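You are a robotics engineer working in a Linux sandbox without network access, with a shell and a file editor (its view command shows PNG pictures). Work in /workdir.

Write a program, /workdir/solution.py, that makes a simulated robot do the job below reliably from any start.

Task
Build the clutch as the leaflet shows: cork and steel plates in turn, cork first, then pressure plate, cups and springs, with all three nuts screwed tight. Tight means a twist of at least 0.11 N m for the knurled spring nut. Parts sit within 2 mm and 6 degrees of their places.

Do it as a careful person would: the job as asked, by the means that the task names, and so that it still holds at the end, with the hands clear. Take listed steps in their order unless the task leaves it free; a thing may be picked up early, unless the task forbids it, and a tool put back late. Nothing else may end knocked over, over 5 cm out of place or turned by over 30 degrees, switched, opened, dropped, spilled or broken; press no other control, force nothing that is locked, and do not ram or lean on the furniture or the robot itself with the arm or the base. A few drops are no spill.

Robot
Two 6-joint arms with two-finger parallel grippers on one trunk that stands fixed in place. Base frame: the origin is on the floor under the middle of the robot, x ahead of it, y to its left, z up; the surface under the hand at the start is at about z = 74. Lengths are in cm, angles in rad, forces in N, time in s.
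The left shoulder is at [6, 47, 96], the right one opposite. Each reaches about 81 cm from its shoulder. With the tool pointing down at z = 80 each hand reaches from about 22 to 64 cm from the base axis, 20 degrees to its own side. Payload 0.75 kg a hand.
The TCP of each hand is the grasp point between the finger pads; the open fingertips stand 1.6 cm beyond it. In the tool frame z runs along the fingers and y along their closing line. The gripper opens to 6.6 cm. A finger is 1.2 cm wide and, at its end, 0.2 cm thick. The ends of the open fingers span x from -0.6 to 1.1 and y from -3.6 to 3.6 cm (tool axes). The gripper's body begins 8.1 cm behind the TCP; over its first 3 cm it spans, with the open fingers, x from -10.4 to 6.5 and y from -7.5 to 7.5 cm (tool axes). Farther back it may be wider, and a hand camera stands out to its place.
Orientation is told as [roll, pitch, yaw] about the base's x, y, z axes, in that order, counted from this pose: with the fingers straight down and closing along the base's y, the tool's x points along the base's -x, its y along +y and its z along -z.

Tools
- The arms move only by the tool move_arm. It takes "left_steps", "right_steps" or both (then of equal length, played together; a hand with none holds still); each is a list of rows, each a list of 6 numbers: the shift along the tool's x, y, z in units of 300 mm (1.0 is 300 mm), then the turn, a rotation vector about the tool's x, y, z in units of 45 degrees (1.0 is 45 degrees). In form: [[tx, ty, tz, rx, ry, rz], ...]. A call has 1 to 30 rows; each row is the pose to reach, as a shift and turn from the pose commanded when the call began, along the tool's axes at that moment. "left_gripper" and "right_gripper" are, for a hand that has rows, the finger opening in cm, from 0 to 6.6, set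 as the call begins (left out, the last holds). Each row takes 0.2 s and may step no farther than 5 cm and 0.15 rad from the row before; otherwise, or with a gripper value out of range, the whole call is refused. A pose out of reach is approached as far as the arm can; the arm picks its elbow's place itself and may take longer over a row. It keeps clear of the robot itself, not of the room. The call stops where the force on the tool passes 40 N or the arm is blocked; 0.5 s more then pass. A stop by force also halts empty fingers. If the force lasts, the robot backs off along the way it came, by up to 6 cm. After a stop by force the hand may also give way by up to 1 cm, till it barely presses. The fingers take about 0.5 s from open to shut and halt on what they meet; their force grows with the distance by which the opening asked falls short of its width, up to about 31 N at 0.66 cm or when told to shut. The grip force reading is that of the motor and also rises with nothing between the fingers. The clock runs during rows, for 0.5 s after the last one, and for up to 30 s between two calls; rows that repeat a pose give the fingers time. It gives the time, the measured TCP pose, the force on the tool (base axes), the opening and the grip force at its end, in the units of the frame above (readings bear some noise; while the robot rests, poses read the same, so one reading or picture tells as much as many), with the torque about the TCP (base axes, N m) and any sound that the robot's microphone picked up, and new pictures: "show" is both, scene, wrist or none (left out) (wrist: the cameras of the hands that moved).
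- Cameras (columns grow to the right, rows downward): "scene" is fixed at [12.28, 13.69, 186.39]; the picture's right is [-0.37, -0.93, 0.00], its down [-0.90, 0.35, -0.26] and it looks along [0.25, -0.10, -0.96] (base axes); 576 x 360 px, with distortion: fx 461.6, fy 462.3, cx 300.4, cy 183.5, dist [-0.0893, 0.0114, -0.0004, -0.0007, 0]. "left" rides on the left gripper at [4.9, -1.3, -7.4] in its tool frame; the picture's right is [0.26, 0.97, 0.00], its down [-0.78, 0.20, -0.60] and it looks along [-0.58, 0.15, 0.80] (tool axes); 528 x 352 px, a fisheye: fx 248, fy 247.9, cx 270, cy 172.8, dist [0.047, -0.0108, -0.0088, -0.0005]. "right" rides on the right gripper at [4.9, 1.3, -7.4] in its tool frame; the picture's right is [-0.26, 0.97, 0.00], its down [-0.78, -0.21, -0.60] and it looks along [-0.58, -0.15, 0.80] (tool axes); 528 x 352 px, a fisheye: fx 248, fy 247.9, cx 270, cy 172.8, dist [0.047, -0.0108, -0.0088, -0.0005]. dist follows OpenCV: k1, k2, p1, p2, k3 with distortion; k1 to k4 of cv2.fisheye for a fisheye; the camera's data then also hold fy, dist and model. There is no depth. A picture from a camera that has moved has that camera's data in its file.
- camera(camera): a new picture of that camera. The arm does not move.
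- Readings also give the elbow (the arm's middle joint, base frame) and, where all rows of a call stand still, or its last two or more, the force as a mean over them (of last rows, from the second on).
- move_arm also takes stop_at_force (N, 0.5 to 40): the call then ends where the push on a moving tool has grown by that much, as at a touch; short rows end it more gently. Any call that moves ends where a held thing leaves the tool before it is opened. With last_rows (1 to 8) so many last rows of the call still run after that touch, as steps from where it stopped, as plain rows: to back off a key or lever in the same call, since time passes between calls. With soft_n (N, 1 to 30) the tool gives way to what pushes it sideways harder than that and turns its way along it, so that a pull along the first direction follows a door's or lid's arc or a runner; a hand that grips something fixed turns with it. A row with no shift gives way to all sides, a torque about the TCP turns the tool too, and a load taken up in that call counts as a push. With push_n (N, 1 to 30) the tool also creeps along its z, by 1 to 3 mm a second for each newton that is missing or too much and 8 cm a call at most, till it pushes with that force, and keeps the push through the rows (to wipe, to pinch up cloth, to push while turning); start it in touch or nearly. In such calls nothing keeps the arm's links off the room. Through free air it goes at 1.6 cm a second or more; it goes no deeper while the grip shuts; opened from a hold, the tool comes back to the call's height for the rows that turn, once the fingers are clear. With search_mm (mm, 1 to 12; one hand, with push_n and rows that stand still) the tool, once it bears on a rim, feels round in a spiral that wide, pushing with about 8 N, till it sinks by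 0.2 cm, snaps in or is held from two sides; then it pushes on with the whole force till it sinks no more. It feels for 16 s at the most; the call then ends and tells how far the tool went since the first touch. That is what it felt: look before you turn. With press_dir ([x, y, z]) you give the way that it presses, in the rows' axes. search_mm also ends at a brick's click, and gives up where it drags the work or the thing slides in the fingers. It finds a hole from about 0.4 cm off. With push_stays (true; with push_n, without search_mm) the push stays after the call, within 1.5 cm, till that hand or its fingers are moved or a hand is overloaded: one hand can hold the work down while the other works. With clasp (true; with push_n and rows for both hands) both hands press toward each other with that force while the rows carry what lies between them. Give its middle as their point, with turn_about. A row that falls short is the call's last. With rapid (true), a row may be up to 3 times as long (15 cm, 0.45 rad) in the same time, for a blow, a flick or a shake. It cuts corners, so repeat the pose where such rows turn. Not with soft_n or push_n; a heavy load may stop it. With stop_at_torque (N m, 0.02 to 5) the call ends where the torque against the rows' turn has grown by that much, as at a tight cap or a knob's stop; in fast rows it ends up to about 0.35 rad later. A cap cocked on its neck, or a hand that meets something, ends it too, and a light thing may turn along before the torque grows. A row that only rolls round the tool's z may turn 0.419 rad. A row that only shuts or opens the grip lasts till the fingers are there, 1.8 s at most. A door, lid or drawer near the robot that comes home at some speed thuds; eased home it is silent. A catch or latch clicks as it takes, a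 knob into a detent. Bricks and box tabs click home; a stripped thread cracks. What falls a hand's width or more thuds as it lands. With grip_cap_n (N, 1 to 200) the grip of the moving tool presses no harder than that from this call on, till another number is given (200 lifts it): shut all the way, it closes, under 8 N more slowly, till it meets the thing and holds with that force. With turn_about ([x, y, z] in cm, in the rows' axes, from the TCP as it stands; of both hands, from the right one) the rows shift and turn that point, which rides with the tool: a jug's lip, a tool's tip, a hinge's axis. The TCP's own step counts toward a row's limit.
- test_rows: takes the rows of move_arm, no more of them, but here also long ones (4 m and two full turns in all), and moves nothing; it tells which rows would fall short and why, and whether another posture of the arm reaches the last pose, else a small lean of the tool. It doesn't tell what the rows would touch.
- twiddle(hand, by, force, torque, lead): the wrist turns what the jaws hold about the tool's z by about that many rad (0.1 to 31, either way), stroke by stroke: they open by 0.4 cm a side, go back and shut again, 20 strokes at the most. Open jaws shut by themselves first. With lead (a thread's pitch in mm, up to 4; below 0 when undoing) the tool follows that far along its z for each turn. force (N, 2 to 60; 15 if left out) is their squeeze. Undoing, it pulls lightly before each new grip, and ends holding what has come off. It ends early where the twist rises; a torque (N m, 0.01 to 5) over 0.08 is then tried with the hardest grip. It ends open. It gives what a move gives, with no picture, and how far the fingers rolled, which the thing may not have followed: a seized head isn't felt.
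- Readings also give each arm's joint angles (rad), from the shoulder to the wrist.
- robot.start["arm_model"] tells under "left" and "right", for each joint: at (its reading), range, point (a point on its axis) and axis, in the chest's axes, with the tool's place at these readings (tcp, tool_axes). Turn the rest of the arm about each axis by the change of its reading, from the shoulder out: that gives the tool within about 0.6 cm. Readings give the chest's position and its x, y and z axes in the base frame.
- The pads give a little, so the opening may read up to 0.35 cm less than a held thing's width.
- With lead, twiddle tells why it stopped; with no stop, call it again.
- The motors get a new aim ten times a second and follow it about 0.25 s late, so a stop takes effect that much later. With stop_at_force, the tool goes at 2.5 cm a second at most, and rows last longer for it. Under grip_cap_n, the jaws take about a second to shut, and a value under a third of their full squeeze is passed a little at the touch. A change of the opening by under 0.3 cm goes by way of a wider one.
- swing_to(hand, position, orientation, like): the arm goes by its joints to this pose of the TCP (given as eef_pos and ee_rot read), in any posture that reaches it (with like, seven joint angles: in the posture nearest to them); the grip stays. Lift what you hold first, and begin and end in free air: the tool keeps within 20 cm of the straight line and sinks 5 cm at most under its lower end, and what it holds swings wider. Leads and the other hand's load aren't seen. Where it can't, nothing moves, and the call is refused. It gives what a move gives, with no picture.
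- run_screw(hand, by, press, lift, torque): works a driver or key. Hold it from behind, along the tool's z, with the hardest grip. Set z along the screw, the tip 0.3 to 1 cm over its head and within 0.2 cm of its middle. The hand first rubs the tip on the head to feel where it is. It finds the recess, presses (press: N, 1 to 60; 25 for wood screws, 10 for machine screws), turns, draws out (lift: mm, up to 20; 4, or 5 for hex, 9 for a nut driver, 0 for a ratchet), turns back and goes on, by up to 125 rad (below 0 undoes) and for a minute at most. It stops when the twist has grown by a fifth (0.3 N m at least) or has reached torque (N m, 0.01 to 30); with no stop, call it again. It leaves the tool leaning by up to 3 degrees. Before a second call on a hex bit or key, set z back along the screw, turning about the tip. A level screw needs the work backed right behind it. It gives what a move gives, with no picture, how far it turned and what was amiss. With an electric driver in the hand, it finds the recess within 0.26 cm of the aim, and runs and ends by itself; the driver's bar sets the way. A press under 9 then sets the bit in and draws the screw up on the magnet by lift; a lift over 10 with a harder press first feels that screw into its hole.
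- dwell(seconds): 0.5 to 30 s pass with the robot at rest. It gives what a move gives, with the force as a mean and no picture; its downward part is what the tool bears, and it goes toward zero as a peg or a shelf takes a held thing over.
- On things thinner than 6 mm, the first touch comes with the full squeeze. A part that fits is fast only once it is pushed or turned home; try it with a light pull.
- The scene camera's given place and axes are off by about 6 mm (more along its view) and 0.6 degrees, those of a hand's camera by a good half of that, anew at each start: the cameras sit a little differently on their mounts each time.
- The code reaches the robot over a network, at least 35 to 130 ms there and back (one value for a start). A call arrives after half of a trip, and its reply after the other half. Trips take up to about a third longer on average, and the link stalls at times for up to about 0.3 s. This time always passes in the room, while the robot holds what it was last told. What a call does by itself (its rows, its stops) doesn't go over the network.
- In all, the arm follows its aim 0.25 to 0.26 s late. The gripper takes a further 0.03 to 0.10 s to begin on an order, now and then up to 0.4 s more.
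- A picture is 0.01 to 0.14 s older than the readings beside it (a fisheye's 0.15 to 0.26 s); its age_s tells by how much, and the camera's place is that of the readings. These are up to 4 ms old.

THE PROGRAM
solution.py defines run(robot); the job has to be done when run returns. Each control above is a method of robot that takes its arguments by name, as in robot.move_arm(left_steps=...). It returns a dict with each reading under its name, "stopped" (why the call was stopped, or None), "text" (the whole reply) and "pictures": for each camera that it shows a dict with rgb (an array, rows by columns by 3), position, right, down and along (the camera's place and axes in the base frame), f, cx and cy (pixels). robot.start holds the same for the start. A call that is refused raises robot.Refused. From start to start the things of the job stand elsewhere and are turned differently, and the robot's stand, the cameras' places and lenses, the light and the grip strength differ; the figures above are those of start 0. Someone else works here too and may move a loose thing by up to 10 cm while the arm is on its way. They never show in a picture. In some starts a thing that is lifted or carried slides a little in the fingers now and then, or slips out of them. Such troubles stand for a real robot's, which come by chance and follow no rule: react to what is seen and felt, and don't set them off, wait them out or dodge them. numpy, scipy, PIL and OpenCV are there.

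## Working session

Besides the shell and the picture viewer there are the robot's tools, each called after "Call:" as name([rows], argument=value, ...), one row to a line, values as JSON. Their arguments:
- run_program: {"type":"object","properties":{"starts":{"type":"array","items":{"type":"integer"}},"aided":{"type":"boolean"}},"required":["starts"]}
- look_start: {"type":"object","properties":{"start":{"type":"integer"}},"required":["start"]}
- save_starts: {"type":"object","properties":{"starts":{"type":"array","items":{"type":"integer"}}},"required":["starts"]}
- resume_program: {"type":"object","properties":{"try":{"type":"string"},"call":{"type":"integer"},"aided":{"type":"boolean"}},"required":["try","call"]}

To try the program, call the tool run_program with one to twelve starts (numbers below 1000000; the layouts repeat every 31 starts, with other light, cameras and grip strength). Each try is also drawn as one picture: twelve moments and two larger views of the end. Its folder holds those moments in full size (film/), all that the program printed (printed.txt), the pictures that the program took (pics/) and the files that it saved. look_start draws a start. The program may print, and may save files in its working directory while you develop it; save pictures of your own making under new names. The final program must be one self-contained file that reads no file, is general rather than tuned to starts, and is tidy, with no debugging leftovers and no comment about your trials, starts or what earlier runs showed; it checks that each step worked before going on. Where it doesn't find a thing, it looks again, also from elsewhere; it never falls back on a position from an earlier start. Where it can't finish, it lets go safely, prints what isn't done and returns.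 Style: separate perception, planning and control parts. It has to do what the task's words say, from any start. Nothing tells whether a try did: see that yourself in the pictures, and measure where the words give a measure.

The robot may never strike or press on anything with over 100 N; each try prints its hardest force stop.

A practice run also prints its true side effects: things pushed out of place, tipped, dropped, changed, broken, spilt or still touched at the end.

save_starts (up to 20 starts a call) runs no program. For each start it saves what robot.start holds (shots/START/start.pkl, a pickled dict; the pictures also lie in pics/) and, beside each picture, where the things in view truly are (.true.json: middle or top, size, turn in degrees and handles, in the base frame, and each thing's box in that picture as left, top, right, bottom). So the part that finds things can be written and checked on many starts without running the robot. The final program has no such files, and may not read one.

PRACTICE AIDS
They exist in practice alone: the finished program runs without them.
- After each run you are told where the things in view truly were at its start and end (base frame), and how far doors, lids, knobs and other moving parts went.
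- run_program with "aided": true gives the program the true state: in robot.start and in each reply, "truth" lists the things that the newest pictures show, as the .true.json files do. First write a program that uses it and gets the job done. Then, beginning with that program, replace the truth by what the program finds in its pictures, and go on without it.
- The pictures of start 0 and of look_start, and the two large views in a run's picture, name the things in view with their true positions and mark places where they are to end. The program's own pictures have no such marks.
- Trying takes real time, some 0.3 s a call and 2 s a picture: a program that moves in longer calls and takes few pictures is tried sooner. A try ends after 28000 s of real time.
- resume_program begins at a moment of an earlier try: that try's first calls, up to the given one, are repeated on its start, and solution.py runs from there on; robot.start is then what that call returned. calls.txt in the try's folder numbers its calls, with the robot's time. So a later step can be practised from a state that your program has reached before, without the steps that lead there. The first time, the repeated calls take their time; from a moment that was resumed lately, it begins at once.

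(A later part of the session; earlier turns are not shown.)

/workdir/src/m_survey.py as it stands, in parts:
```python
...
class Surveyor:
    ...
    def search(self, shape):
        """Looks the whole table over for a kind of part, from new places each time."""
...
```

```bash
cd /workdir; cat > dev/s2.py <<'E'
import glob,re,sys,os
for d in sorted(glob.glob('/workdir/runs/%s_*'%sys.argv[1])):
    if len(sys.argv)>2 and d.split('start')[-1] not in sys.argv[2:]: continue
    print(os.path.basename(d));on=False
    for l in open(d+'/notes.txt'):
        l=l.rstrip();l=re.sub(r' +',' ',l).replace(' plate','').replace("'TRUE', ",'T')
        if 'DROPPED' in l: on=True;print('  ',l[:150])
        elif 'does not go down' in l: break
        elif on and re.search(r'\] (identify|MOVE|ASIDE|IMPASSE|gap|SETBACK)',l) and 'a part slipped' not in l and 'in its place' not in l:
            print('      ',l[:125] if 'gap' not in l else l[:28])
        if re.search(r'\] LAID.*hang',l): on=False;print('      ',l[:30])
E
python3 dev/s2.py 030 111 240 100 101 102 | cut -c1-140
```

```text
030_start100
   [52] DROPPED []
       [63] MOVE cork 0.46 left 0 True [52.54 51.82 76.42] yaw 23.9 lean 1.3
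       [69] gap 1.69 of 1.809999999
   [73] DROPPED [([56.6, 19.8, 78.4], 43)]
       [82] MOVE cork 1.62 left 0 True [57.56 20.17 78.56] yaw -0.0 lean 42.3
       [88] gap 1.71 of 1.809999999
       [98] LAID cork hang -0.02 [-0.
   [151] DROPPED []
       [154] identify steel [53.84 15.66 74.56] yaw -6.1 lean 2.5 0.33 282 (T[51.7, -23.5, 76.4], -87.0, 0)
       [155] identify steel [51.97 14.81 82.98] yaw 25.1 lean 3.7 0.32 282 (T[51.7, -23.5, 76.4], -87.0, 0)
       [157] identify steel [51.76 11.86 74.09] yaw -6.6 lean 4.7 0.34 282 (T[51.7, -23.5, 76.4], -87.0, 0)
       [159] identify steel [56.66 13.25 74. ] yaw 6.1 lean 2.8 0.17 282 (T[51.7, -23.5, 76.4], -87.0, 0)
       [160] identify steel [53.41 11.35 83.37] yaw 26.0 lean 4.8 0.37 264 (T[51.7, -23.5, 76.4], -87.0, 0)
       [163] identify steel [51.27 10.28 74.07] yaw -5.4 lean 5.9 0.32 282 (T[51.7, -23.5, 76.4], -87.0, 0)
       [164] identify steel [54.43 10.79 74.15] yaw -28.4 lean 6.1 0.34 282 (T[51.7, -23.5, 76.4], -87.0, 0)
       [165] identify steel [48.5 17.56 85.67] yaw 28.6 lean 2.1 0.37 261 (T[51.7, -23.5, 76.4], -87.0, 0)
       [171] identify steel [55.1 13.52 73.19] yaw 17.2 lean 8.9 0.41 282 (T[51.7, -23.5, 76.4], -87.0, 0)
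       [172] identify steel [51.5 14.21 83.89] yaw -22.9 lean 1.2 0.35 282 (T[51.7, -23.5, 76.4], -87.0, 0)
       [174] identify steel [54.93 13.11 77.14] yaw -16.9 lean 1.9 0.37 269 (T[51.7, -23.5, 76.4], -87.0, 0)
       [175] identify steel [52.81 13.61 82.49] yaw -23.7 lean 1.3 0.38 282 (T[51.7, -23.5, 76.4], -87.0, 0)
       [177] identify steel [55.6 13.74 73.13] yaw -2.4 lean 3.9 0.36 282 (T[51.7, -23.5, 76.4], -87.0, 0)
       [178] identify steel [55.6 13.78 77.14] yaw -4.9 lean 0.4 0.38 282 (T[51.7, -23.5, 76.4], -87.0, 0)
       [180] identify steel [54.56 14.73 81.48] yaw -27.4 lean 31.9 0.40 282 (T[51.7, -23.5, 76.4], -87.0, 0)
       [182] identify steel [50.79 14.35 85.79] yaw 27.3 lean 0.3 0.35 236 (T[51.7, -23.5, 76.4], -87.0, 0)
       [182] MOVE steel 4.06 right 0 False [ 52.83 -23.28 76.34] yaw 3.4 lean 1.7
       [190] gap 1.3 of 1.345000000
       [196] MOVE steel 2.18 left 22 True [49.57 -4.11 76.21] yaw 165.4 lean 2.0
       [203] gap 1.28 of 1.34500000
   [207] DROPPED [([44.2, 7.9, 76.0], 24)]
       [210] identify steel [56.64 13.65 75.04] yaw -22.1 lean 9.4 0.33 282 (T[44.2, 7.9, 76.0], -18.0, 24)
       [217] identify steel [54.25 12.38 78.03] yaw 11.7 lean 2.7 0.32 282 (T[44.2, 7.9, 76.0], -18.0, 24)
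       [220] identify steel [54.59 17.85 73.72] yaw -16.3 lean 1.6 0.21 282 (T[44.2, 7.9, 76.0], -18.0, 24)
       [222] identify steel [53.75 15.18 81.21] yaw 3.2 lean 40.2 0.33 282 (T[44.2, 7.9, 76.0], -18.0, 24)
       [222] MOVE steel 1.32 left -15 True [45.02 8.14 76.12] yaw 14.6 lean 23.0
       [228] gap 1.29 of 1.34500000
       [238] LAID steel hang -0.04 [-
   [265] DROPPED [([45.8, 23.8, 74.9], 172)]
       [271] MOVE pressure 1.19 left 15 True [46.58 24.02 75.68] yaw -32.0 lean 6.5
       [278] gap 0.0 of 1.2 [ 0.02 
       [279] SETBACK the fingers missed the pressure
       [281] MOVE pressure 1.27 left 15 True [46.6 24.01 75.65] yaw -31.9 lean 6.2
       [288] gap 0.04 of 1.2 [ 0.06
       [289] SETBACK the fingers missed the pressure
       [291] MOVE pressure 1.41 left 15 True [46.59 24. 75.66] yaw -31.9 lean 6.9
       [297] gap 0.02 of 1.2 [ 0.1 
       [298] SETBACK the fingers missed the pressure
       [300] MOVE pressure 1.44 left 0 True [46.6 24.02 75.62] yaw -31.9 lean 6.6
       [306] gap 0.0 of 1.2 [-0.08 
       [307] SETBACK the fingers missed the pressure
       [309] MOVE pressure 1.47 left 0 True [46.6 24.02 75.67] yaw -32.1 lean 6.7
       [316] gap 0.0 of 1.2 [-0.1 -
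       [317] SETBACK the fingers missed the pressure
       [319] MOVE pressure 1.50 left 0 True [46.52 23.92 75.63] yaw -32.1 lean 6.2
       [325] gap 0.02 of 1.2 [-0.04
       [326] SETBACK the fingers missed the pressure
       [328] MOVE pressure 1.68 left 0 True [46.62 24.01 75.64] yaw -31.7 lean 6.8
       [335] gap 0.0 of 1.2 [-0.05 
       [336] SETBACK the fingers missed the pressure
       [338] MOVE pressure 1.72 left 15 True [46.58 24.08 75.6 ] yaw -32.0 lean 6.2
       [339] SETBACK the pressure is not where it was
       [341] MOVE pressure 1.73 left 0 True [46.63 24.02 75.61] yaw -31.9 lean 6.6
       [347] gap 0.01 of 1.2 [0.13 
       [348] SETBACK the fingers missed the pressure
       [348] IMPASSE the fingers missed the pressure
030_start101
   [46] DROPPED [([49.5, 9.8, 78.4], 47)]
       [52] MOVE cork 1.37 left -15 True [50.18 9.7 78.58] yaw 28.9 lean 46.9
       [60] gap 1.72 of 1.809999999
   [64] DROPPED [([45.5, 4.0, 78.4], 51)]
       [70] MOVE cork 1.64 left -15 True [45.99 3.83 78.49] yaw -29.1 lean 50.9
       [78] gap 1.69 of 1.809999999
       [89] LAID cork hang -0.04 [-0.
   [100] DROPPED [([56.1, -2.9, 78.4], 43)]
       [103] identify steel [54.85 5.12 76.53] yaw -22.6 lean 5.6 0.29 200 (T[56.1, -2.9, 78.4], -21.0, 43)
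       [104] identify steel [57.63 -0.2 74.65] yaw -23.7 lean 2.9 0.24 279 (T[56.1, -2.9, 78.4], -21.0, 43)
       [105] identify steel [56.74 -3.16 78.5 ] yaw 0.8 lean 42.6 0.74 282 (T[56.1, -2.9, 78.4], -21.0, 43)
       [106] LAID steel hang 0.00 [-0
   [138] DROPPED [([44.1, 0.4, 78.2], 48)]
       [141] identify pressure [45.13 0.31 77.84] yaw -0.4 lean 38.6 0.56 162 (T[44.1, 0.4, 78.2], 139.0, 48)
       [145] MOVE pressure 2.32 right 30 True [45.13 0.31 77.84] yaw -0.4 lean 38.6
       [153] gap 1.19 of 1.2 [ 0.22
   [157] DROPPED [([41.7, 4.7, 75.6], 10)]
       [163] MOVE pressure 1.81 left 30 True [42.46 4.49 75.23] yaw 0.3 lean 9.0
       [170] gap 1.17 of 1.2 [ 0.02
030_start102
   [50] DROPPED [([43.7, 23.9, 78.2], 53)]
       [55] MOVE cork 0.68 left 0 True [43.87 23.71 78.38] yaw -14.6 lean 53.3
       [61] gap 1.73 of 1.809999999
   [65] DROPPED [([48.4, 31.5, 78.2], 53)]
       [68] identify cork [48.64 31.41 78.3 ] yaw 13.8 lean 53.2 0.52 288 (T[48.4, 31.5, 78.2], -31.0, 53)
       [71] MOVE cork 0.78 left 0 True [48.64 31.41 78.3 ] yaw 13.8 lean 53.2
       [77] gap 1.71 of 1.809999999
       [86] LAID cork hang 0.01 [ 0.0
   [118] DROPPED [([41.4, 29.6, 75.1], 12)]
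       [123] MOVE steel 0.99 left -15 True [41.72 29.48 75.2 ] yaw -7.0 lean 8.9
       [129] gap 1.28 of 1.34500000
   [133] DROPPED [([43.8, 25.8, 78.1], 56)]
       [136] identify steel [53.18 24.64 75.48] yaw -24.9 lean 13.7 0.33 282 (T[43.8, 25.8, 78.1], 106.0, 56)
       [137] identify steel [52.68 25.88 77.88] yaw -29.3 lean 2.4 0.30 265 (T[43.8, 25.8, 78.1], 106.0, 56)
       [138] identify steel [48.04 22.41 75.29] yaw 24.1 lean 6.8 0.27 258 (T[43.8, 25.8, 78.1], 106.0, 56)
       [140] identify steel [47.99 22.62 75.46] yaw -2.1 lean 3.8 0.29 268 (T[43.8, 25.8, 78.1], 106.0, 56)
       [142] identify steel [51.23 27.17 74.69] yaw 2.9 lean 6.5 0.29 273 (T[43.8, 25.8, 78.1], 106.0, 56)
       [143] identify steel [50.96 23.57 82.76] yaw 24.1 lean 18.8 0.32 282 (T[43.8, 25.8, 78.1], 106.0, 56)
       [144] identify steel [53.72 24.2 75.52] yaw 8.8 lean 4.1 0.27 282 (T[43.8, 25.8, 78.1], 106.0, 56)
       [146] identify steel [52.28 27.37 73.28] yaw -12.3 lean 12.2 0.30 282 (T[43.8, 25.8, 78.1], 106.0, 56)
       [148] identify steel [52.44 20.63 74.62] yaw -33.9 lean 3.7 0.26 282 (T[43.8, 25.8, 78.1], 106.0, 56)
       [149] identify steel [52.51 21.04 75.09] yaw -41.7 lean 3.2 0.30 282 (T[43.8, 25.8, 78.1], 106.0, 56)
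       [150] identify steel [54.91 20.3 78.03] yaw -36.0 lean 8.5 0.27 280 (T[43.8, 25.8, 78.1], 106.0, 56)
       [151] identify steel [51.78 24.87 82.18] yaw -20.7 lean 2.1 0.32 282 (T[43.8, 25.8, 78.1], 106.0, 56)
       [154] LAID steel hang 2.75 [-0
       [205] LAID steel hang -0.06 [ 
   [230] DROPPED [([49.0, 33.5, 78.2], 48)]
       [235] MOVE pressure 1.43 left 0 True [49.43 33. 77.82] yaw -1.8 lean 47.8
       [242] gap 1.21 of 1.2 [-0.05
   [246] DROPPED [([47.3, 35.4, 76.6], 2)]
       [251] MOVE pressure 1.20 left 15 True [47.59 35.33 76.12] yaw -23.5 lean 0.2
       [257] gap 1.18 of 1.2 [ 0.1 
030_start111
   [51] DROPPED [([52.8, 29.3, 79.4], 49)]
       [55] identify cork [52.51 29.41 79.63] yaw -30.5 lean 49.9 0.61 288 (T[52.8, 29.3, 79.4], -162.0, 49)
       [59] MOVE cork 0.63 left 0 True [52.51 29.41 79.63] yaw -30.5 lean 49.9
       [65] gap 1.74 of 1.809999999
   [69] DROPPED [([45.9, 24.0, 78.6], 63)]
       [79] identify cork [45.48 23.93 78.79] yaw -30.0 lean 63.3 0.70 288 (T[45.9, 24.0, 78.6], -90.0, 63)
       [79] MOVE cork 2.22 left 8 True [45.48 23.93 78.79] yaw -30.0 lean 63.3
       [86] gap 1.74 of 1.809999999
       [98] LAID cork hang 0.02 [-0.0
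   [131] DROPPED [([53.8, 33.1, 77.3], 41)]
       [134] identify steel [53.54 25.33 74.34] yaw 9.2 lean 3.2 0.33 282 (T[53.8, 33.1, 77.3], 103.0, 41)
       [137] MOVE steel 1.57 left 15 True [53.49 33.14 77.36] yaw 10.3 lean 40.6
       [142] gap 1.32 of 1.34500000
   [146] DROPPED [([49.0, 17.3, 78.2], 55)]
       [149] identify steel [51.75 22.29 75.51] yaw 22.1 lean 6.2 0.33 250 (T[49.0, 17.3, 78.2], -18.0, 55)
       [151] LAID steel hang 2.70 [ 0
       [181] LAID steel hang -0.04 [-
   [207] DROPPED [([51.5, 28.2, 82.2], 17)]
       [212] MOVE pressure 1.33 left 0 True [51.19 28.14 81.8 ] yaw -0.8 lean 17.1
       [220] gap 1.21 of 1.2 [-0.06
   [224] DROPPED [([44.3, 21.8, 78.8], 64)]
       [229] MOVE pressure 1.65 left 15 True [44.36 21.91 78.6 ] yaw -8.1 lean 63.6
       [235] gap 1.19 of 1.2 [-0.07
030_start240
   [50] DROPPED [([58.0, 21.0, 78.3], 49)]
       [53] identify cork [57.92 21.64 78.45] yaw -26.0 lean 49.5 0.58 288 (T[58.0, 21.0, 78.3], -151.0, 49)
       [57] MOVE cork 3.53 left 30 True [57.92 21.64 78.45] yaw -26.0 lean 49.5
       [63] gap 1.67 of 1.809999999
   [67] DROPPED [([48.5, 18.3, 79.6], 50)]
       [73] MOVE cork 4.13 left -15 True [48.36 18.81 79.66] yaw -24.1 lean 49.9
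       [79] gap 0.0 of 1.8099999999
       [80] SETBACK the fingers missed the cork
       [86] MOVE cork 0.36 left 0 True [43.73 22.44 75.21] yaw -2.1 lean 10.9
       [95] gap 1.72 of 1.809999999
       [105] LAID cork hang -0.02 [-0
   [136] DROPPED [([54.9, 22.3, 78.3], 58)]
       [139] identify steel [54.12 14.96 73. ] yaw -21.0 lean 14.1 0.38 282 (T[54.9, 22.3, 78.3], -145.0, 58)
       [140] identify steel [46. 19.23 85.93] yaw -24.9 lean 2.9 0.30 259 (T[54.9, 22.3, 78.3], -145.0, 58)
       [141] identify steel [54. 14.96 78.62] yaw -11.7 lean 1.0 0.31 282 (T[54.9, 22.3, 78.3], -145.0, 58)
       [143] identify steel [55.3 16.79 74.09] yaw 3.5 lean 5.1 0.37 282 (T[54.9, 22.3, 78.3], -145.0, 58)
       [145] identify steel [56.9 20.49 74.28] yaw 6.3 lean 5.7 0.20 282 (T[54.9, 22.3, 78.3], -145.0, 58)
       [147] identify steel [54.8 22.76 78.25] yaw 24.4 lean 59.5 0.53 282 (T[54.9, 22.3, 78.3], -145.0, 58)
       [151] MOVE steel 1.23 left 15 True [54.8 22.76 78.25] yaw 24.4 lean 59.5
       [159] gap 1.3 of 1.345000000
   [163] DROPPED [([46.5, 14.9, 78.2], 57)]
       [166] identify steel [53.34 12.65 74.48] yaw -30.9 lean 3.9 0.34 282 (T[46.5, 14.9, 78.2], 89.0, 57)
       [170] MOVE steel 2.04 left 22 True [46.38 15.26 78.32] yaw -4.9 lean 57.7
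       [176] gap 1.18 of 1.34500000
       [190] LAID steel hang -0.07 [-
   [215] DROPPED [([43.7, 22.2, 75.9], 14)]
       [221] MOVE pressure 1.46 left 0 True [43.46 22.55 75.54] yaw -11.0 lean 13.1
       [228] gap 1.18 of 1.2 [-0.06
   [232] DROPPED [([50.3, 24.3, 79.1], 38)]
       [238] MOVE pressure 1.40 left 0 True [50.19 24.51 78.65] yaw 4.8 lean 38.2
       [245] gap 1.21 of 1.2 [-0.02
```

```bash
cd /workdir; wc -l src/*; cat build.sh; cat exp/modes.py; cat exp/f2.py
```

```text
   207 src/a_geometry.py
   496 src/b_shapes.py
   487 src/c_vision.py
   146 src/d_calibration.py
   248 src/e_scene.py
   117 src/h_space.py
   400 src/i_plan.py
   228 src/k_arm.py
   193 src/l_work.py
   166 src/m_survey.py
   168 src/n_fit.py
   129 src/o_nut.py
   157 src/p_job.py
  3142 total
#!/bin/bash
# build.sh            -> final solution.py ;  build.sh exp.py -> solution.py with harness + experiment
cd /workdir
if [ -z "$1" ]; then cat src/*.py > solution.py; else (echo "import os;os.environ['OPENBLAS_NUM_THREADS']='1'"; cat src/*.py dev/harness.py "$@") > solution.py; fi
python3 -m py_compile solution.py && wc -l solution.py
LIMIT=1900
MODES={k:'drops' for k in (111,215,100,101,102,103,105,106,108,109)}
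MODES[110]='steels'
MODES[240]='drops'
SPOIL={}
import resource
START=int(os.getcwd().split('_start')[-1]) if '_start' in os.getcwd() else 0
exec(open('/workdir/exp/modes.py').read())
class TimeUp(Exception): pass
def spoil(job,name,shift,yaw):
    insert=Fitter.insert;done=[]
    def bad(s,seat):
        if done or not seat.shape.name.startswith(name): return insert(s,seat)
        done.append(1);seat=s.bring(seat);seat=seat._replace(pose=shifted(seat.pose,shift)@pose(rot_z(yaw*DEG)));note('SPOILED')
        s.worker.arm.edge(s.over_seat(seat,s.OVER_WALL-.2),s.worker.load.foot());s.leave(4.5)
    Fitter.insert=bad
def drops(most,low=2,high=9):
    bring=Fitter.bring;count={};rng=np.random.default_rng(START)
    def dropping(s,seat):
        key=(seat.shape.name,seat.stud);w=s.worker
        turned=s.planner.in_basket(w.arm.hand,w.load.true_hold(),seat)[1]
        if count.get(key,0)>=most or turned is None: return bring(s,seat)
        count[key]=count.get(key,0)+1;tool=s.over_seat(turned,12.0)
        shift=rng.uniform(low,high)*heading(w.space.bearing(w.arm.hand,tool[:3,3])+np.pi+rng.uniform(-1.7,1.7))
        w.go(shifted(tool,shift));note('DROPPING',seat.shape.name,shift);w.arm.grip(3.5);w.arm.grip(0,show='wrist')
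        note('DROPPED',[(t['centre'],t['tilt']) for t in _robot[0].truth if t['name'].endswith(seat.shape.name) and np.hypot(*(t['centre']-s.scene.basket.pose[:3,3])[:2])<16])
        raise Slip('a part slipped out of the fingers')
    Fitter.bring=dropping
def run(robot):
    t=time.time();robot=logged(robot);mode=MODES.get(START,'')
    send=Arm.send
    def timed(s,*a,**k):
        if time.time()-t>LIMIT: raise TimeUp
        return send(s,*a,**k)
    Arm.send=timed
    job=Job(robot)
    try:
        try:
            if 'rings' in mode: job.open_seats=job.open_seats[:8]
            if 'steels' in mode:
                S=job.open_seats;job.open_seats=[S[0]]+[S[1]._replace(pose=raised(S[1].pose,.2*k)) for k in range(2 if START in SPOIL else 3)]
            if 'drops' in mode:
                S=job.open_seats;job.open_seats=[S[0],S[1],S[7]._replace(pose=raised(S[7].pose,-1.3))];drops(2)
            if START in SPOIL: spoil(job,*SPOIL[START])
            job.persist(job.surveyor.take_stock)
            note('STOCK',[(s.name,job.scene.missing(s)) for s in (CorkPlate,SteelPlate,PressurePlate,Cup,Spring,Nut) if job.scene.missing(s)])
            if 'small' in mode:
                job.scene.basket.shape.mounted+=[Thing(s.shape,s.pose) for s in job.open_seats[:7]];del job.open_seats[:7]
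                _m=Scene.missing;Scene.missing=lambda s,sh:0 if sh.name in('cork plate','steel plate') else _m(s,sh)
            while job.open_seats:
                note('SEAT',job.open_seats[0].shape.name,'sim %.0f real %.0f'%(robot.last['time'],time.time()-t));job.fill(job.open_seats[0])
        except Impasse as e: print('Cannot go on:',e);note('IMPASSE',e)
        job.finish()
    except TimeUp: print('time up')
    finally: note('END sim %.0f real %.0f cpu %.0f rss %.0f'%(robot.last['time'],time.time()-t,time.process_time(),resource.getrusage(0).ru_maxrss/1e3))
```

```bash
cd /workdir; cat src/p_job.py; cat src/n_fit.py
```

```text
# --------------------------------------------------------------------------
# The job
# --------------------------------------------------------------------------

class Job:
    """Fills the seats of the basket one after the other, trying again after a setback."""

    MOST_TRIES, MOST_MOVES = 11, 7

    def __init__(self, robot):
        self.worker = Worker(robot)
        self.scene, self.planner = self.worker.scene, self.worker.planner
        self.surveyor, self.fitter = Surveyor(self.worker), Fitter(self.worker)
        self.runner = NutRunner(self.fitter)
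        self.open_seats = seats(Basket())
        self.loose_nuts, self.shifted = 0, []

    def persist(self, step, *arguments):
        """Does a step; after a setback the hand is cleared and what has moved is found again."""
        reason = None
        for _ in range(self.MOST_TRIES):
            try:
                if reason:
                    self.recover()
                return step(*arguments)
            except Setback as setback:
                note('SETBACK', setback)
                print("Setback:", setback)
                reason = str(setback)
        raise Impasse(reason)

    def recover(self):
        self.planner.shun_attempt()
        self.worker.withdraw()
        if self.scene.basket_lost:
            self.surveyor.find_basket()
        self.surveyor.follow_leads()

    def clear_away(self, part):
        """Moves a part out of the way, and looks for what it may have hidden."""
        move, place = self.planner.aside(part), part.pose
        note('ASIDE', part.shape.name, '%.2f' % move.cost, move.hand)
        if not np.isfinite(move.cost):
            raise Impasse("there is no room for the %s" % part.shape.name)
        self.worker.pick(part, move)
        self.shifted.append(part)
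        if isinstance(part.shape, Plate) and self.scene.missing(SteelPlate) > 0:
            self.scene.leads.append(Thing(SteelPlate(), place))
        self.worker.put_down(move.place)
        self.surveyor.follow_leads()

    def make_room(self, part):
        """Shifts what keeps a part from its seat: another part, or else the basket."""
        blocker = self.planner.in_the_way(part, self.open_seats[0])
        if blocker:
            return self.clear_away(blocker)
        drag = self.planner.making_room(part)
        note('MAKE ROOM', drag and (drag.hand, drag.shift))
        if drag is None:
            self.surveyor.distrust(part)
            raise Setback("the %s cannot be taken from where it seems to lie" % part.shape.name)
        self.worker.drag_basket(drag)
        self.surveyor.find_basket()

    def uncover_steel(self):
        """Takes the pressure plate off the steel plates, which it may hide."""
        scene = self.scene
        if scene.missing(PressurePlate) > 0:
            self.surveyor.search(PressurePlate())
        for lid in of_kind(scene.parts, PressurePlate):
            if lid not in self.shifted and (scene.missing(SteelPlate) > 0 or any(
                    lid in scene.lying_on(plate) for plate in of_kind(scene.parts, SteelPlate))):
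                self.clear_away(lid)

    def free_parts(self, shape):
        """Parts of a kind that can be taken; if there are none, one is uncovered or searched for."""
        scene = self.scene
        if isinstance(shape, SteelPlate):
            self.uncover_steel()
        for part in list(filter(scene.is_on_basket, scene.parts)):
            if part.shape.name != shape.name:
                self.clear_away(part)
        for _ in range(4):
            known = of_kind(scene.parts, shape)
            free = list(filter(scene.is_on_basket, known)) or [part for part in known if not scene.lying_on(part)]
            if free:
                return free
            if known:
                self.clear_away(scene.lying_on(known[0])[0])
            elif not self.surveyor.search(shape):
                break
        raise Impasse("no %s was found" % shape.name)

    def fetch(self, seat):
        """Gets a part into a hand that can bring it to the seat, setting it down on the way if need be."""
        for _ in range(self.MOST_MOVES):
            plans = [(self.planner.to_seat(part, seat), part) for part in self.free_parts(seat.shape)]
            plan, part = min(plans, key=lambda option: option[0].cost)
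            note('MOVE', part.shape.name, '%.2f' % plan.cost, plan.move.hand, plan.move.hold and round(plan.move.hold.lean / DEG), plan.last, tell(part.pose))
            if not np.isfinite(plan.cost):
                self.make_room(part)
                continue
            self.worker.pick(part, plan.move)
            if plan.last:
                return
            self.worker.put_down(plan.move.place)
        raise Setback("the %s did not get to its seat" % seat.shape.name)

    def mount(self, seat):
        """Brings a part to its seat, unless a try that failed may have left one there, and makes sure of it."""
        is_nut, picture = isinstance(seat.shape, Nut), None
        if not self.scene.seat_unchecked:
            self.fetch(seat)
            (self.runner.start if is_nut else self.fitter.insert)(seat)
            picture = self.worker.picture()
        self.fitter.check_seat(seat, picture)
        if is_nut and not self.runner.tighten(seat):
            self.loose_nuts += 1

    def fill(self, seat):
        self.persist(self.mount, seat)
        self.scene.basket.shape.mounted.append(Thing(seat.shape, seat.pose))
        self.scene.seat_unchecked = False
        self.open_seats.pop(0)

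    def build(self):
        self.persist(self.surveyor.take_stock)
        while self.open_seats:
            self.fill(self.open_seats[0])

    def finish(self):
        """Leaves both hands empty and clear, and tells what is not done."""
        worker = self.worker
        for _ in range(3):
            try:
                if worker.load:
                    worker.withdraw()
                for hand in sorted(SIDES, key=lambda hand: hand != worker.arm.hand):
                    worker.park(hand)
                break
            except (Setback, Impasse) as trouble:
                print("Setback:", trouble)
        if self.open_seats:
            print("Not put in:", ", ".join(seat.shape.name for seat in self.open_seats))
        if self.loose_nuts:
            print("Not felt to be tight: %d of the nuts" % self.loose_nuts)
        if not self.open_seats and not self.loose_nuts:
            print("The clutch is built, and all three nuts are tight.")


def run(robot):
    job = Job(robot)
    try:
        job.build()
    except Impasse as impasse:
        print("Cannot go on:", impasse)
    job.finish()
# --------------------------------------------------------------------------
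# Control: putting a part into the basket
# --------------------------------------------------------------------------

class Fitter:
    """Brings the held part to its seat, by what the hand's camera sees of the part and the basket."""

    SPIRAL = np.r_[0, np.linspace(0.2, 0.55, 20), 0.4, 0.3, 0.15, 0, 0]
    OVER_STUDS, OVER_WALL = Basket.stud_top + 0.7, Basket.wall_top + 0.55

    def __init__(self, worker):
        self.worker, self.scene, self.planner = worker, worker.scene, worker.planner

    def over_seat(self, seat, height=None):
        """The tool's pose for letting the held part go, or with the part's lowest point at another height over that."""
        load = self.worker.load
        place = self.planner.release(seat, load.true_hold())
        if height is not None:
            place = raised(place, height - apply(place, load.shape.extent())[:, 2].min())
        return self.scene.basket.pose @ place @ inverse(load.held)

    def check_aim(self, settled):
        load = self.worker.load
        seen = self.scene.refit_basket(self.worker.check_load(), [load.part], settled)
        note('  in basket', tell(inverse(self.scene.basket.pose) @ load.part.pose))
        return seen

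    def line_up(self, seat, height, settled, known=True):
        """Takes the held part to a height, and centres it there; unless the basket's place is `known`, it must be seen."""
        arm, load = self.worker.arm, self.worker.load
        arm.edge(self.over_seat(seat, height), load.foot(), rest=1, show="wrist")
        if not self.check_aim(settled) and not known:
            self.scene.basket_lost = True
            raise Setback("the basket is not where it was")
        arm.settle(self.over_seat(seat, height), load.foot(), 0.1, 3)
        note('lined', arm.miss(self.over_seat(seat, height), load.foot()))

    def bring(self, seat):
        """Brings the held part to just over the studs, and gives its seat in the turn in which it is to go down."""
        worker = self.worker
        turned = self.planner.in_basket(worker.arm.hand, worker.load.true_hold(), seat)[1]
        if turned is None:
            raise Setback("the %s does not fit in as it is held" % seat.shape.name)
        self.planner.attempt = self.over_seat(turned, 12.0)
        worker.go(self.over_seat(turned, 12.0), **SEE)
        seen = self.check_aim(False)
        worker.arm.glide(self.over_seat(turned, 10.2), 1.0)
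        self.line_up(turned, self.OVER_STUDS, False, seen)
        return turned

    def back_off(self, seat, above):
        """Lifts a held part that did not go in, and aims it anew."""
        self.worker.arm.glide(self.over_seat(seat, above + 1.0), 0.7, **SEE)
        self.worker.check_load(firm=False)
        inside = above < self.OVER_STUDS
        self.line_up(seat, above, inside, inside)

    def feel_in(self, tool):
        """Presses the held part lightly on what it has met, and moves it in a spiral about its place."""
        arm, foot = self.worker.arm, self.worker.load.foot()
        arm.stir(tool, foot, [(-arm.miss(tool, foot)[2] - 0.6) * UP] * len(self.SPIRAL), self.SPIRAL)
        note('felt in', arm.miss(tool, foot))

    def work_down(self, seat, above, height=None):
        """Lowers the held part past an edge, on which it may catch."""
        arm, load = self.worker.arm, self.worker.load
        for count in range(4):
            if count:
                self.back_off(seat, above)
            tool = self.over_seat(seat, height)
            if not arm.descend(tool, load.foot()):
                self.feel_in(tool)
                if not arm.descend(tool, load.foot()):
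                    continue
            note('lowered', arm.miss(tool, load.foot()))
            return
        raise Setback("the %s does not go down" % load.shape.name)

    def insert(self, seat):
        seat = self.bring(seat)
        if isinstance(seat.shape, Sleeve):
            self.work_down(seat, self.OVER_STUDS, self.OVER_WALL + 0.1)
        self.line_up(seat, self.OVER_WALL, True)
        self.work_down(seat, self.OVER_WALL)
        if isinstance(seat.shape, SteelPlate):
            self.hook(self.over_seat(seat))
        self.leave(Planner.HOVER)

    def hook(self, tool):
        """Draws the dipped side of a held steel plate against the hub, which gives the other side room to fall."""
        arm, load = self.worker.arm, self.worker.load
        outward = unit((apply(tool, load.hold.pinch) - apply(tool, load.foot())) * (1, 1, 0))
        arm.edge(shifted(tool, 0.38 * outward - arm.miss(tool, load.hold.pinch)[2] * UP), load.hold.pinch, rest=1)
        note('hooked', arm.miss(tool, load.hold.pinch), outward)

    def leave(self, height):
        """Lets the held part go in the basket."""
        self.scene.seat_unchecked = True
        self.worker.let_go()
        self.worker.rise(height)

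    def find_in_seat(self, seat, picture):
        """The pose in the basket of the part at a seat, or None if it is not seen; and whether it sits right."""
        scene = self.scene
        if not picture:
            return None, False
        if not scene.refit_basket(picture, [Thing(seat.shape, scene.basket.pose @ seat.pose)]):
            note('no basket')
        place = scene.seat_fit(picture, seat)
        if place is None:
            note('LAID', seat.shape.name, 'not seen')
            return None, False
        hang = place[2, 3] - seat.pose[2, 3] + 0.75 * seat.shape.size * np.sin(lean_of(place))
        note('LAID', seat.shape.name, 'hang %.2f' % hang, tell(place), 'want', tell(seat.pose), true_near(seat.shape, scene.basket.pose @ place), true_near(Basket, scene.basket.pose))
        return place, hang < seat.shape.most_hang

    def ease_in(self, seat, place, depth):
        """Sets the shut fingers on the highest side of a part that hangs; they sink to a depth, stir it and turn it.

        On a steel plate they also draw outward, since its inner edge is what hangs on the hub.
        """
        worker, frame, shape = self.worker, self.scene.basket.pose, seat.shape
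        radius, drift, circle = (4.1, 0.5, 0.3) if isinstance(shape, SteelPlate) else (shape.touch_radius, 0.0, 0.45)
        bearing = np.arctan2(-place[1, 2], -place[0, 2])
        twist = wrap(yaw_of(seat.pose) - yaw_of(place), 2 * np.pi / shape.symmetry) if shape.symmetry else 0.0
        point = place[:3, 3] + radius * (heading(bearing) + np.tan(lean_of(place)) * UP) + shape.top * isinstance(shape, Sleeve) * UP
        hand, tool = self.planner.touch(point)
        worker.use(hand)
        worker.go(raised(tool, Planner.HOVER), gap=0, **SEE)
        self.scene.refit_basket(worker.picture(), [Thing(shape, frame @ place)])
        arm, tool = worker.arm, self.scene.basket.pose @ inverse(frame) @ tool
        arm.glide(raised(tool, 1.6), 1.0)
        arm.descend(raised(tool, 0.4), TIP)
        rows, bearing = np.arange(52), bearing + yaw_of(frame)
        shifts = [(radius + outward) * heading(bearing + angle) - radius * heading(bearing) + height * UP
                  for angle, outward, height in zip(np.interp(rows, (20, 48), (0, 1.2 * twist)),
                                                    np.interp(rows, (14, 48), (0, drift)),
                                                    np.interp(rows, (0, 24, 51), (0.3, 0.1 - depth, -depth)))]
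        arm.stir(tool, TIP, shifts, np.full(len(rows), circle))
        note('eased twist %.0f' % (twist / DEG), arm.miss(tool, TIP))
        worker.rise()

    def check_seat(self, seat, picture):
        """Makes sure that a seat is filled; a part that hangs over it is eased in, or left to be taken again."""
        scene, shape, eased, unseen = self.scene, seat.shape, 0, 0
        if self.find_in_seat(seat, picture)[1]:
            return
        for spin in (0, 1.3, -1.3) * 3:
            place, sits = self.find_in_seat(
                seat, self.worker.look(apply(scene.basket.pose, seat.pose[:3, 3]), shape.close_look, spin, 0.35))
            if sits:
                return
            unseen = unseen + 1 if place is None else 0
            if unseen == 3:
                scene.leads.append(Thing(shape, scene.basket.pose))
                scene.seat_unchecked = False
                raise Setback("no %s is in its place" % shape.name)
            if place is not None:
                part = Thing(shape, scene.basket.pose @ place)
                if (eased >= 2 or apart(place, seat.pose) > 0.6) and self.planner.grasps(part, part.pose):
                    scene.parts.append(part)
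                    scene.seat_unchecked = False
                    raise Setback("the %s hangs over its place" % shape.name)
                self.ease_in(seat, place, min(0.45 + 0.15 * eased, 0.8))
                eased += 1
        raise Impasse("the %s does not sit in its place" % shape.name)
```

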